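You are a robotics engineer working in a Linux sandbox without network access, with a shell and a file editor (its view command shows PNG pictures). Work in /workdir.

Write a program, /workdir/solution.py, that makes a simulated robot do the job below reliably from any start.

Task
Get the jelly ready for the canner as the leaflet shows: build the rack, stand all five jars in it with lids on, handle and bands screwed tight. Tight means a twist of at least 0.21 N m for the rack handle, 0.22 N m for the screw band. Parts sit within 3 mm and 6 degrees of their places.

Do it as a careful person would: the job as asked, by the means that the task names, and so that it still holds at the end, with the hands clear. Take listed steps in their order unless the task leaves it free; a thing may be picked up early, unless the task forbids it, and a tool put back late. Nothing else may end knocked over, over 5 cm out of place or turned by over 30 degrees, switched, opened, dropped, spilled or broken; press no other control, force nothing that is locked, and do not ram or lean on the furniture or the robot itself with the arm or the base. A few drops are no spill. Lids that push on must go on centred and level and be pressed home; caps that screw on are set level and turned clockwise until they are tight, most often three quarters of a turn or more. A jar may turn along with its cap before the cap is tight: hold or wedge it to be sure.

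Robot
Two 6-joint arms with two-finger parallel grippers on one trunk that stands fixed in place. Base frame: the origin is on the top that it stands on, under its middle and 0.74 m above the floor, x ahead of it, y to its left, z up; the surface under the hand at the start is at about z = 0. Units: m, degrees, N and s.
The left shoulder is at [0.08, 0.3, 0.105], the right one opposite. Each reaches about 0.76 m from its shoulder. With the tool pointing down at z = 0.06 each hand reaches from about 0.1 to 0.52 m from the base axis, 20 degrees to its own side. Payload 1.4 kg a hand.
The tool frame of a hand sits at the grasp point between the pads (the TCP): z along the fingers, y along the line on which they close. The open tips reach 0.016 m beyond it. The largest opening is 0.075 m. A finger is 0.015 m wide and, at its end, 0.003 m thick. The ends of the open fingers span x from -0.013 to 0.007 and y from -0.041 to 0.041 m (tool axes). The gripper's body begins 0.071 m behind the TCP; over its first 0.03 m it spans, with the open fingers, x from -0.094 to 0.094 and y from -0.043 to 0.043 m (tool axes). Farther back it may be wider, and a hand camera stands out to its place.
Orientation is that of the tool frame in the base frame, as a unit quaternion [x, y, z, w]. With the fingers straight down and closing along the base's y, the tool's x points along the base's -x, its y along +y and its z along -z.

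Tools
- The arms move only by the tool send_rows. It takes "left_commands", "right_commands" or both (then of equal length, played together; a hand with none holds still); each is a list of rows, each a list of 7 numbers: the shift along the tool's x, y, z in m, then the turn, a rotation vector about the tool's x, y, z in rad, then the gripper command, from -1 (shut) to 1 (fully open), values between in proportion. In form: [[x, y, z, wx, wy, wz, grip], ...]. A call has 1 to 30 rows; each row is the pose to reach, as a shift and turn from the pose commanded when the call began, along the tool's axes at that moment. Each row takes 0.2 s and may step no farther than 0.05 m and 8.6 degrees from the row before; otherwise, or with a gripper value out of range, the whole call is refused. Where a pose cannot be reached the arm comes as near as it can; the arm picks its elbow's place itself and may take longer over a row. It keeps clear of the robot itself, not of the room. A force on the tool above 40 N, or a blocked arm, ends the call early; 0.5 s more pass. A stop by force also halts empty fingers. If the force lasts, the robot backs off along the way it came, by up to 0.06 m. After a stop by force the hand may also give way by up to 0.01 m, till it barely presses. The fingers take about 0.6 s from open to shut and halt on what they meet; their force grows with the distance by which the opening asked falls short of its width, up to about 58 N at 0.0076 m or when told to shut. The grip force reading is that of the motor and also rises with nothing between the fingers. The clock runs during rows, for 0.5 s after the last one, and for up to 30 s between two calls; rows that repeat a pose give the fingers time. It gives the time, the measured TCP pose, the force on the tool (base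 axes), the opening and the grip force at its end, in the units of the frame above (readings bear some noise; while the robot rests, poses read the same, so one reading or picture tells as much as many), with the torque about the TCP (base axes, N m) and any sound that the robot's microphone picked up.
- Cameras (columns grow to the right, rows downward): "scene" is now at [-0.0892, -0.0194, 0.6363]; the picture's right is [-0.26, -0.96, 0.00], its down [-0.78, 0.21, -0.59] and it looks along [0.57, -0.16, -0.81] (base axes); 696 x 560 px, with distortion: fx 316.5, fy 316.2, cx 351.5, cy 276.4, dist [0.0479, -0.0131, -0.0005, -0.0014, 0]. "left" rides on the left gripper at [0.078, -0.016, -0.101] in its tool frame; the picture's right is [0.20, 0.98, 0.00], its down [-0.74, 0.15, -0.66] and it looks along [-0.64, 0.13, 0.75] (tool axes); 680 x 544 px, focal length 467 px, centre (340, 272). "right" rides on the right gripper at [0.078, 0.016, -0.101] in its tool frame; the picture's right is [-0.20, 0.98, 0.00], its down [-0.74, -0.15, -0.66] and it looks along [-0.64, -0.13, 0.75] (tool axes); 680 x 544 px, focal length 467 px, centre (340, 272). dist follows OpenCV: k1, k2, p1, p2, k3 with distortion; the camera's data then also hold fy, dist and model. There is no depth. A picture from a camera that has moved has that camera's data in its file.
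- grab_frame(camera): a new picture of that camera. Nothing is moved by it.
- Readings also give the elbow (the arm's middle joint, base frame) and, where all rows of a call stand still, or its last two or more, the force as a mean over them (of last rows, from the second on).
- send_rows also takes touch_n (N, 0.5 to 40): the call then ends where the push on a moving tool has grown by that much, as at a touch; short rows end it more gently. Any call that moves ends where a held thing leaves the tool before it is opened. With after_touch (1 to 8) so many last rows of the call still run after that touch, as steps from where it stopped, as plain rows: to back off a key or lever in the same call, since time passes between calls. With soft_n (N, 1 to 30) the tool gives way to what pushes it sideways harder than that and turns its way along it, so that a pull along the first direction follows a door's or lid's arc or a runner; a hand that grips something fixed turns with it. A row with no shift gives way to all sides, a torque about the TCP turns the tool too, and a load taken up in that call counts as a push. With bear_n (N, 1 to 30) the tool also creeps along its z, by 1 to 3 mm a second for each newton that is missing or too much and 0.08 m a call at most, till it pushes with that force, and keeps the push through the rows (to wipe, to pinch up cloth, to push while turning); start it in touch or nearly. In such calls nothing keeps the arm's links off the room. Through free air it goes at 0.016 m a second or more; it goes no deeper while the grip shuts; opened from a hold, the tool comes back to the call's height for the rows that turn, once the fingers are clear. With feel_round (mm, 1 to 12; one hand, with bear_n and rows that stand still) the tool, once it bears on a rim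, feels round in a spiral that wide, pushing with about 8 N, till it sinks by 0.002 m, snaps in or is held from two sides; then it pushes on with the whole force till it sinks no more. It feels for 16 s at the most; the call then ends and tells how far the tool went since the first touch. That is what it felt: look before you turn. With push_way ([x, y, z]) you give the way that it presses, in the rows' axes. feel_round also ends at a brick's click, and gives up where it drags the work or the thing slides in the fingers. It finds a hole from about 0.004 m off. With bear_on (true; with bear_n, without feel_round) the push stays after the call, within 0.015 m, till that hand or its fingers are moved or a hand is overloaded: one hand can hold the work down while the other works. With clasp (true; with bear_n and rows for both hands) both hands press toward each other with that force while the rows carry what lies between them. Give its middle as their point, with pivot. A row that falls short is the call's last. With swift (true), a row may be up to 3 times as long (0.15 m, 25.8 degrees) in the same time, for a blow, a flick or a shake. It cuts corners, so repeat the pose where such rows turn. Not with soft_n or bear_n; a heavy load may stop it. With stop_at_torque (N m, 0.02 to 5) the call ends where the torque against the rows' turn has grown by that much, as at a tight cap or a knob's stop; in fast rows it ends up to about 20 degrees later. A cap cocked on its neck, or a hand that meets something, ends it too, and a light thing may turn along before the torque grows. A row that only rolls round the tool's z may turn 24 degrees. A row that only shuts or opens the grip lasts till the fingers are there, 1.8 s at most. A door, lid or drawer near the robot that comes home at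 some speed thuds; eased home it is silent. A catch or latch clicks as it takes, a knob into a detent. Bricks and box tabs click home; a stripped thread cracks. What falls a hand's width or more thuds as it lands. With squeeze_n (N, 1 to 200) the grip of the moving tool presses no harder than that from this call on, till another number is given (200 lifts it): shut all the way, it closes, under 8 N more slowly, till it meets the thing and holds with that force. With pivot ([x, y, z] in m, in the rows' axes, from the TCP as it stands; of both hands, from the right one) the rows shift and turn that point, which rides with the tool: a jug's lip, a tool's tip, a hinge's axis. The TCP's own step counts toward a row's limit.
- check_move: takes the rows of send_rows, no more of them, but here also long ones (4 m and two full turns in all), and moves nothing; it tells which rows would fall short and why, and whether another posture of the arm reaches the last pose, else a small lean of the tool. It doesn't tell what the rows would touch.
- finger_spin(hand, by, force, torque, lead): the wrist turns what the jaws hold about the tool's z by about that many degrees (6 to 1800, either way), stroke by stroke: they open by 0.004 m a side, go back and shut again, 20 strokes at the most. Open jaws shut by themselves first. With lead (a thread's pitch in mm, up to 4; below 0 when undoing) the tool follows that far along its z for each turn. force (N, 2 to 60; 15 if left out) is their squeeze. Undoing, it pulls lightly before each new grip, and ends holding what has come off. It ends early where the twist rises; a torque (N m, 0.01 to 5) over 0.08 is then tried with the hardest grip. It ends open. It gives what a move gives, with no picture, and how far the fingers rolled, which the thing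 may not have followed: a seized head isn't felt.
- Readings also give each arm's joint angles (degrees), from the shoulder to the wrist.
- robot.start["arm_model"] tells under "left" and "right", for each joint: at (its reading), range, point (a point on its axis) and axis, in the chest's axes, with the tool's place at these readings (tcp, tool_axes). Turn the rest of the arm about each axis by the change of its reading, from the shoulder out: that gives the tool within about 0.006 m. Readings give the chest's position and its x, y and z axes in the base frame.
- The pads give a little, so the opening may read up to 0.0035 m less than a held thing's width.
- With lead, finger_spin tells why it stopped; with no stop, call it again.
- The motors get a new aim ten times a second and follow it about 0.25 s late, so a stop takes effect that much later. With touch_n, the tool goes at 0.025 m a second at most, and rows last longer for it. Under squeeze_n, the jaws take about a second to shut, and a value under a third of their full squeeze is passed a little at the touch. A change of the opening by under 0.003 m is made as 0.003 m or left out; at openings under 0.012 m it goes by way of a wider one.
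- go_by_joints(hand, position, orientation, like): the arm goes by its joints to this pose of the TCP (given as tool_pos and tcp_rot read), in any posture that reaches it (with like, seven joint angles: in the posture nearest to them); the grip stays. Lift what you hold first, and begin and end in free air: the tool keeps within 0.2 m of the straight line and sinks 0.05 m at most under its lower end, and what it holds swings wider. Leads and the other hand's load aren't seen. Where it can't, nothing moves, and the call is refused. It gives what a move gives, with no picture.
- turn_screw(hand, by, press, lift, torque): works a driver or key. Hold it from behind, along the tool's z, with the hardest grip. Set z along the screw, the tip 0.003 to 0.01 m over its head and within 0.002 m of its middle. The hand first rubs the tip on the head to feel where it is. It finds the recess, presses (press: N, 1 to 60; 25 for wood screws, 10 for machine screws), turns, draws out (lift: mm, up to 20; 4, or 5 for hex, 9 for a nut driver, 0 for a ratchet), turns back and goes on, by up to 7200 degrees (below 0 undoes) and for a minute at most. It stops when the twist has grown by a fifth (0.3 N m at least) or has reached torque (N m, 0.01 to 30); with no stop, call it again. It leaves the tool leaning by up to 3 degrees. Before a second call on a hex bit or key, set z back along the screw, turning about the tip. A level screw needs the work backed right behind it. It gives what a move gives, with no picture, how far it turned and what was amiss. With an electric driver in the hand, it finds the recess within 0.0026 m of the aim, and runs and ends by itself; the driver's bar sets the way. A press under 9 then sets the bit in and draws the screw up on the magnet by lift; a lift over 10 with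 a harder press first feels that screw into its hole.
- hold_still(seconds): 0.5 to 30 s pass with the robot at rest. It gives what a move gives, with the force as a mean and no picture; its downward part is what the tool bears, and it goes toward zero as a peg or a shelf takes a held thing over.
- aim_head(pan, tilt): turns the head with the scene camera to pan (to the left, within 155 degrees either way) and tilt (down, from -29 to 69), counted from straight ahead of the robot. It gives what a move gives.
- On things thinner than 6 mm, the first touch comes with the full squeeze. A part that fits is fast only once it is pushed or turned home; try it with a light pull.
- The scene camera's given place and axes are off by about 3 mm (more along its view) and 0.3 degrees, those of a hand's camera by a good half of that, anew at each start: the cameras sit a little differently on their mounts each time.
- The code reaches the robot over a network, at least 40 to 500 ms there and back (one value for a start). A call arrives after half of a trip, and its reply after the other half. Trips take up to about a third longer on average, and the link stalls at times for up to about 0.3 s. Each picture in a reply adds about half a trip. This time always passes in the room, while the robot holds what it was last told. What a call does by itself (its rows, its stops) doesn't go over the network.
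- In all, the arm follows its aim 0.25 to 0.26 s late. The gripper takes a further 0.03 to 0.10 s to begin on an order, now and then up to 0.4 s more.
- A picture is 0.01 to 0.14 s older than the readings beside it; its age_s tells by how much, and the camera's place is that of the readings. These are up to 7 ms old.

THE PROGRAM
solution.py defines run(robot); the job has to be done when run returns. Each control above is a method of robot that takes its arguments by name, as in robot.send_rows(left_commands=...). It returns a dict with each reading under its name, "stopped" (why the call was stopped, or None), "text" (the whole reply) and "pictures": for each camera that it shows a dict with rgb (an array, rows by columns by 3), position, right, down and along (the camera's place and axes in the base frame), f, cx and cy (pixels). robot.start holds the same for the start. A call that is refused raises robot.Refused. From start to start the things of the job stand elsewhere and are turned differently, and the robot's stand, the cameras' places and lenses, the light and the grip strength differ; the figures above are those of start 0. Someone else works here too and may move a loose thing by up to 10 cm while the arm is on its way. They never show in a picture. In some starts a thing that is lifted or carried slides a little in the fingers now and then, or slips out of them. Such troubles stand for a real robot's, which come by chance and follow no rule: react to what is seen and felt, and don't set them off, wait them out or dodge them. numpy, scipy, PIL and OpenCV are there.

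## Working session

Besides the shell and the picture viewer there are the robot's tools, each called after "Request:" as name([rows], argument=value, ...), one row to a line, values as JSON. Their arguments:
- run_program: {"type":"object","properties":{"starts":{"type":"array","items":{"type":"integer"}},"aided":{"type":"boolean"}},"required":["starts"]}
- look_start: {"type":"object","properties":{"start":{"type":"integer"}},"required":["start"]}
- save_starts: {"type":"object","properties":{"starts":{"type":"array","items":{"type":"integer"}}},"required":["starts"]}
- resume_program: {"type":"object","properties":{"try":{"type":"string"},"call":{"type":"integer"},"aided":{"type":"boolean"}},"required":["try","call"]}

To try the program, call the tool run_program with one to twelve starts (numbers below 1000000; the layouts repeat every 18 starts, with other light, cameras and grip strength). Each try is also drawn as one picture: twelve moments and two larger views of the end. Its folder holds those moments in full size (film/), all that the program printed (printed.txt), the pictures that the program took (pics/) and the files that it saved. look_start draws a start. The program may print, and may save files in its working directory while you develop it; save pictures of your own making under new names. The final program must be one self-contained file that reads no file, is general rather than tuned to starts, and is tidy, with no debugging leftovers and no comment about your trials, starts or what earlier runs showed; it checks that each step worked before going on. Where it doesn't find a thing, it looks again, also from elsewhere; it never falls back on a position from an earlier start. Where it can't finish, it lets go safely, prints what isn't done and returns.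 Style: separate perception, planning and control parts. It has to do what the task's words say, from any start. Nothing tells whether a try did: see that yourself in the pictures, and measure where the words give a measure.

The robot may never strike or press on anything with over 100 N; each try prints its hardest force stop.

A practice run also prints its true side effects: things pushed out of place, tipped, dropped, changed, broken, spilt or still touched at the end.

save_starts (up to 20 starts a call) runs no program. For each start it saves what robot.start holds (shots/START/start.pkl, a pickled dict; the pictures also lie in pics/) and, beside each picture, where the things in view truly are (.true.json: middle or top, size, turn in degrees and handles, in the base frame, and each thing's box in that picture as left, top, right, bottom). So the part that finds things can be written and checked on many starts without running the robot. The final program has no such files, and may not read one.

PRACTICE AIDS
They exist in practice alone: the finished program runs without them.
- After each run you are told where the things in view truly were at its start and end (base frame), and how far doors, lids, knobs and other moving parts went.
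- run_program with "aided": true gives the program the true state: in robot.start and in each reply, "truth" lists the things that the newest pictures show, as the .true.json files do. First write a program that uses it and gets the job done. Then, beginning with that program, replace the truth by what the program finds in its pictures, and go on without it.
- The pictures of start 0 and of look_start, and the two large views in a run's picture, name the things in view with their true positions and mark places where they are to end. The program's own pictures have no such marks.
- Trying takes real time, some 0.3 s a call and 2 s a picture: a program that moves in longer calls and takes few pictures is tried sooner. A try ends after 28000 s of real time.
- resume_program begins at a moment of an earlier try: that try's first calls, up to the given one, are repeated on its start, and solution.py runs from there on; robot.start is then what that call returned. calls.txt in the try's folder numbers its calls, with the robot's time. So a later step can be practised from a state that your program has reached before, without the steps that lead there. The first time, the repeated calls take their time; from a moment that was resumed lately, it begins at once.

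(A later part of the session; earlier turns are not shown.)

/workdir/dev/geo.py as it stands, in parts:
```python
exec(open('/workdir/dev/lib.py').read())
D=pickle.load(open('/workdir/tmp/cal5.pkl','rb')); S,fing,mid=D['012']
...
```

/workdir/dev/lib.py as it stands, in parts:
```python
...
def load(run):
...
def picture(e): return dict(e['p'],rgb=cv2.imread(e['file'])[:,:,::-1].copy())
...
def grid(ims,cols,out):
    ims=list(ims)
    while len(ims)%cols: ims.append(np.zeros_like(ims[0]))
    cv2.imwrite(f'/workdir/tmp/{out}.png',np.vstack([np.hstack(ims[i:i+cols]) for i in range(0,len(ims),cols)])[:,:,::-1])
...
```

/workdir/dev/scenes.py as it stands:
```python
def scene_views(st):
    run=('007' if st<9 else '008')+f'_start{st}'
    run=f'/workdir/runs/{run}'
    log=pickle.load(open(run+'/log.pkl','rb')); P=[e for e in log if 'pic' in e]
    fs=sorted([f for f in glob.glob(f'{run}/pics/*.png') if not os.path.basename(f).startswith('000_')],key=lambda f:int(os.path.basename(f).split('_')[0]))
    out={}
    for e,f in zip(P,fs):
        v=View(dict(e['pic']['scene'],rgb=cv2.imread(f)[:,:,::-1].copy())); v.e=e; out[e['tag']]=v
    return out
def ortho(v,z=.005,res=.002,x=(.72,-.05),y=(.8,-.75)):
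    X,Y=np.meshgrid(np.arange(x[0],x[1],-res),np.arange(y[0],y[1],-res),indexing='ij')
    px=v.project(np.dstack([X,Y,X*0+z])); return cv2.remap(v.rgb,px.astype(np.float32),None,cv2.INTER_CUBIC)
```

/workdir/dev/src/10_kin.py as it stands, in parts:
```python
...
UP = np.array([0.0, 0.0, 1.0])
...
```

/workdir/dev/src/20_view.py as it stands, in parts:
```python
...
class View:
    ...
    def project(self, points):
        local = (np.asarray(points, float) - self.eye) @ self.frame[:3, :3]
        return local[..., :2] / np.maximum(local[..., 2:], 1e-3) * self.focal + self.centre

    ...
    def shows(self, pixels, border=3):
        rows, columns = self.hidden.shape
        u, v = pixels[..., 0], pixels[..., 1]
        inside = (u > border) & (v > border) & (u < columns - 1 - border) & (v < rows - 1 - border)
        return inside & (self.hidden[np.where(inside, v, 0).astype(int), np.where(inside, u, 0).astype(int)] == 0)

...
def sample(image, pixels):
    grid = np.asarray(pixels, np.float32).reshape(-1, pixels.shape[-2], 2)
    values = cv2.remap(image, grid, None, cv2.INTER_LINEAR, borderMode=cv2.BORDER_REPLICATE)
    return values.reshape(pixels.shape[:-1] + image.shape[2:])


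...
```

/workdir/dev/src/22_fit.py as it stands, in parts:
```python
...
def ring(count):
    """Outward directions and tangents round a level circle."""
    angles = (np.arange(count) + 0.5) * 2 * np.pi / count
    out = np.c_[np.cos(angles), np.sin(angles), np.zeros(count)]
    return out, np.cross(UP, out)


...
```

View /workdir/tmp/out.png

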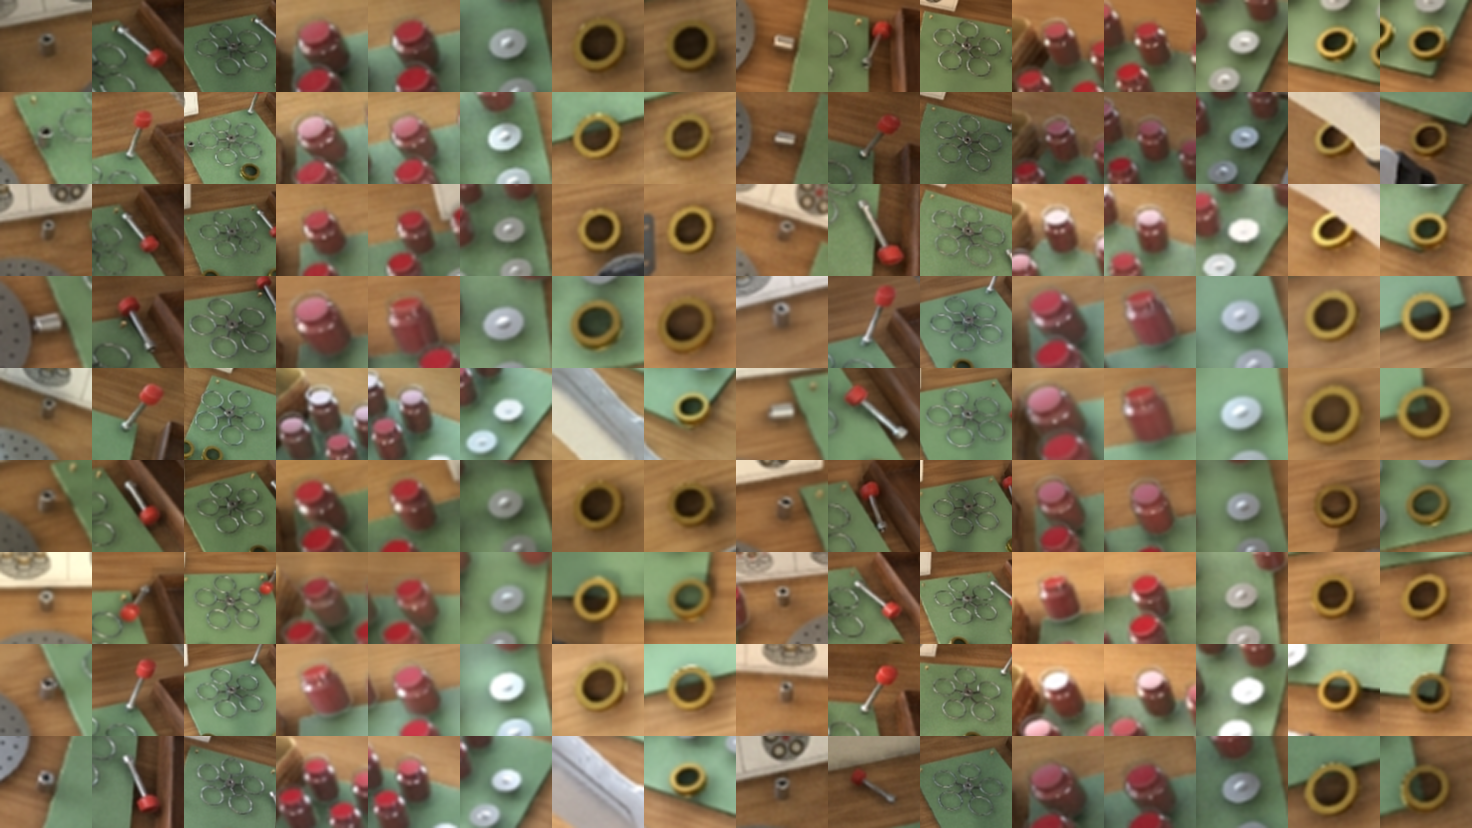

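```bash
cd /workdir; cat >> dev/scenes.py <<'E'
OFF={0:(0,0),1:(0,.35),2:(0,.05),3:(0,.35),4:(0,.05),5:(0,.35),6:(0,.05),7:(0,0),8:(0,.45),9:(0,.05),10:(0,0),11:(0,0),12:(-.05,.2),13:(0,.05),14:(0,.05),15:(0,.25),16:(0,.35),17:(0,.05)}
LAY=pickle.load(open('/workdir/tmp/layouts.pkl','rb'))
E
cat > /tmp/a.py <<'E'
exec(open('/workdir/dev/lib.py').read()); exec(open('/workdir/dev/scenes.py').read())
S={}
for st in range(18):
    v=scene_views(st)['park']; o=np.r_[OFF[st],0]
    lg=np.log(cv2.GaussianBlur(v.rgb.astype(np.float32),(0,0),.6)+4)
    G=np.stack(np.meshgrid(np.arange(.05,.5,.01),np.arange(-.25,.25,.01),[0]),-1).reshape(-1,3)
    c=sample(lg,v.project(G)); wood=c[(c[:,0]-c[:,1]>.15)&(c[:,1]-c[:,2]>.15)]; ref=np.median(wood,0)
    def add(k,P): 
        px=v.project(np.array(P)); px=px[v.shows(px)]
        if len(px): S.setdefault(k,[]).append(sample(lg,px)-ref)
    rg=ring(12)[0]
    print(st,np.exp(ref).round(),len(wood)/len(c))
    S.setdefault('wood',[]).append(wood[::10]-ref)
    for t in LAY[st]:
        c=np.array(t['centre']); n=t['name']
        if 'plate' in n: add('plate',c*(1,1,0)+rg*.08+.006*UP)
        if 'lid' in n: add('lid',c+rg[::2]*.012)
        if 'band' in n and t['tilt']<3 and st not in (3,5,8,16): add('band',c+rg*.021+.007*UP)
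        if 'jelly' in n: add('jar',c+rg[::2]*.008-.018*UP)
        if 'spacer' in n: add('spacer',c+rg[::2]*.003)
        if 'handle' in n and t['tilt']<3: add('knob',c+rg*.006+.044*UP)
    add('mat',o+[(x,y,.008) for x in (.23,.28,.35) for y in (-.01,.07,.16,-.37)])
    add('tray',o+[(x,y,.01) for x in (.3,.4,.45) for y in (-.66,-.7,-.75)])
    add('basket',o+[(x,.275,z) for x in (.3,.35,.4,.45) for z in (.01,.03,.05)])
    add('leaflet',o+[(.555+z/1.7,y,z) for y in (0,-.1,-.22,-.35) for z in (.005,.1)])
    add('cloth',o+[(.42,y,.07) for y in (.33,.36)])
im=np.full((900,1000,3),255,np.uint8)
cols=dict(wood=(150,100,40),plate=(90,90,90),lid=(0,0,255),band=(220,200,0),jar=(150,0,40),spacer=(0,0,0),knob=(255,0,0),mat=(0,180,0),tray=(255,0,255),basket=(255,140,0),leaflet=(0,200,255),cloth=(0,120,120))
for k,v in S.items():
    v=np.vstack(v); a,b,l=v[:,0]-v[:,1],v[:,2]-v[:,1],v.mean(1)
    print(k,np.percentile(a,[5,50,95]),np.percentile(b,[5,50,95]),np.percentile(l,[5,50,95]))
    for x,y in zip(a,b): cv2.circle(im,(int(450+x*350),int(600-y*450)),2,cols[k],-1)
    cv2.putText(im,k,(int(450+np.median(a)*350),int(600-np.median(b)*450)),0,.6,(0,0,0),2)
grid([im],1,'out')
E
python3 /tmp/a.py
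```

```text
0 [139. 105.  68.] 0.5204444444444445
1 [161. 109.  63.] 0.5302222222222223
2 [169. 129.  83.] 0.5582222222222222
3 [136.  95.  58.] 0.5142222222222222
4 [150. 109.  70.] 0.54
5 [171. 122.  76.] 0.5088888888888888
6 [168. 123.  81.] 0.5595555555555556
7 [168. 130.  91.] 0.49333333333333335
8 [146. 112.  71.] 0.5577777777777778
9 [166. 124.  80.] 0.5382222222222223
10 [157. 116.  71.] 0.5106666666666667
11 [165. 116.  72.] 0.512
12 [170. 123.  75.] 0.568
13 [177. 129.  81.] 0.5706666666666667
14 [189. 148. 100.] 0.5533333333333333
15 [176. 125.  78.] 0.6048888888888889
16 [156. 116.  80.] 0.48844444444444446
17 [135. 100.  65.] 0.5706666666666667
wood [-0.062 -0.005  0.042] [-0.064 -0.     0.096] [-0.473 -0.001  0.144]
plate [-0.362 -0.28  -0.235] [0.333 0.389 0.495] [-0.246  0.005  0.435]
spacer [-0.291 -0.192 -0.034] [0.107 0.277 0.371] [-0.501 -0.103  0.542]
jar [0.029 0.179 0.343] [0.238 0.303 0.382] [-0.671 -0.455 -0.073]
lid [-0.395 -0.334 -0.287] [0.39  0.452 0.513] [0.117 0.425 0.779]
band [-0.304 -0.088 -0.023] [-0.414 -0.252  0.084] [-0.726 -0.203  0.258]
mat [-0.54  -0.506 -0.272] [-0.104  0.164  0.238] [-0.359  0.144  0.324]
tray [0.016 0.115 0.172] [-0.106  0.006  0.18 ] [-1.038 -0.781 -0.368]
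basket [-0.376 -0.006  0.083] [-0.058  0.031  0.259] [-0.835 -0.368  0.072]
leaflet [-0.275 -0.244 -0.09 ] [0.29  0.332 0.373] [0.02  0.495 0.717]
cloth [-0.843 -0.806 -0.725] [0.414 0.448 0.525] [-0.263 -0.035  0.22 ]
knob [0.596 0.742 0.847] [0.217 0.278 0.342] [-0.57  -0.339 -0.087]
```

View /workdir/tmp/out.png

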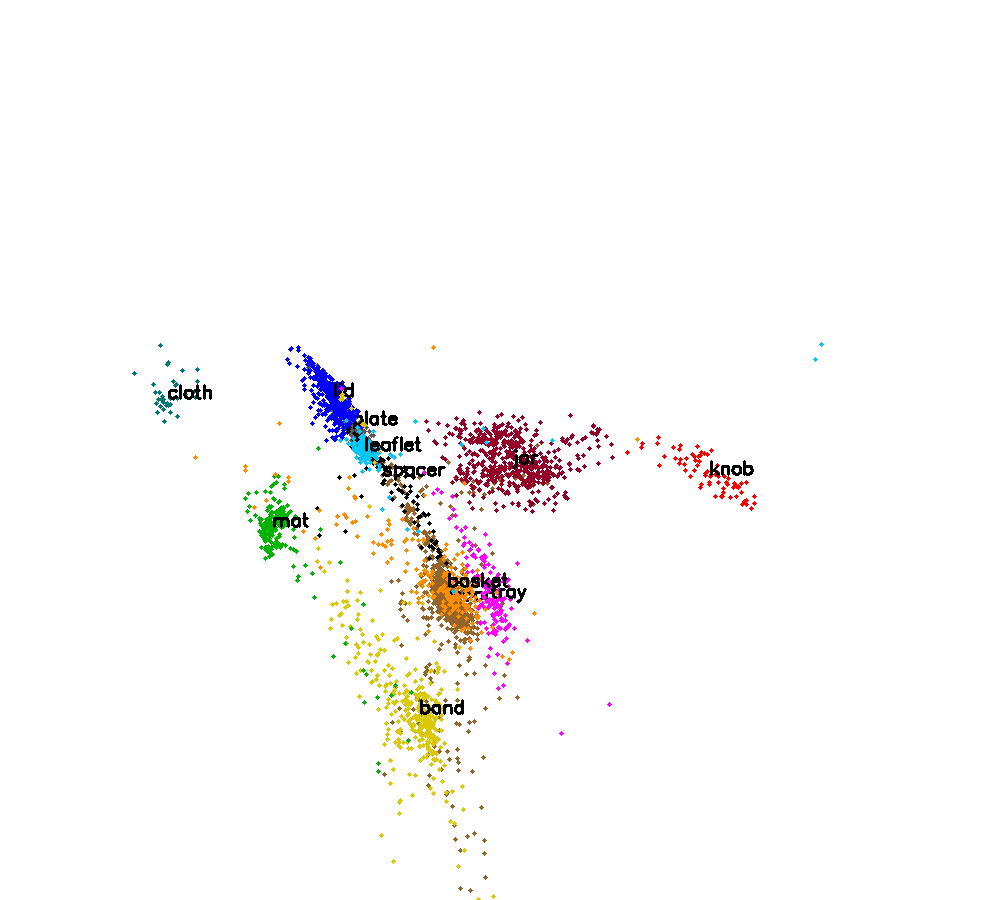

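```bash
cd /workdir; cat > /tmp/a.py <<'E'
exec(open('/workdir/dev/lib.py').read())
ims=[]
for run,idx in (('023',None),('035',None)):
    log,pics=load(run)
    print(run,[(i,e['cam'],e['tag']) for i,e in enumerate(pics) if e])
log,pics=load('023')
ims=[picture(pics[i])['rgb'][:544,:680] for i in (1,2,3,4)]
log,pics=load('035')
ims+=[picture(e)['rgb'][:544,:680] for e in pics[1:] if e['cam']=='scene'][:2]
grid(ims,2,'out')
E
python3 /tmp/a.py
```

```text
023 [(1, 'right', 'lid'), (2, 'right', 'lid'), (3, 'right', 'lid'), (4, 'right', 'lid'), (5, 'right', 'lid'), (6, 'right', 'lid'), (7, 'right', 'lid'), (8, 'right', 'band')]
035 [(1, 'right', None), (2, 'right', None), (3, 'left', None), (4, 'scene', None), (5, 'scene', None), (6, 'left', None), (7, 'right', None), (8, 'scene', None), (9, 'left', None), (10, 'right', None), (11, 'right', None)]
```

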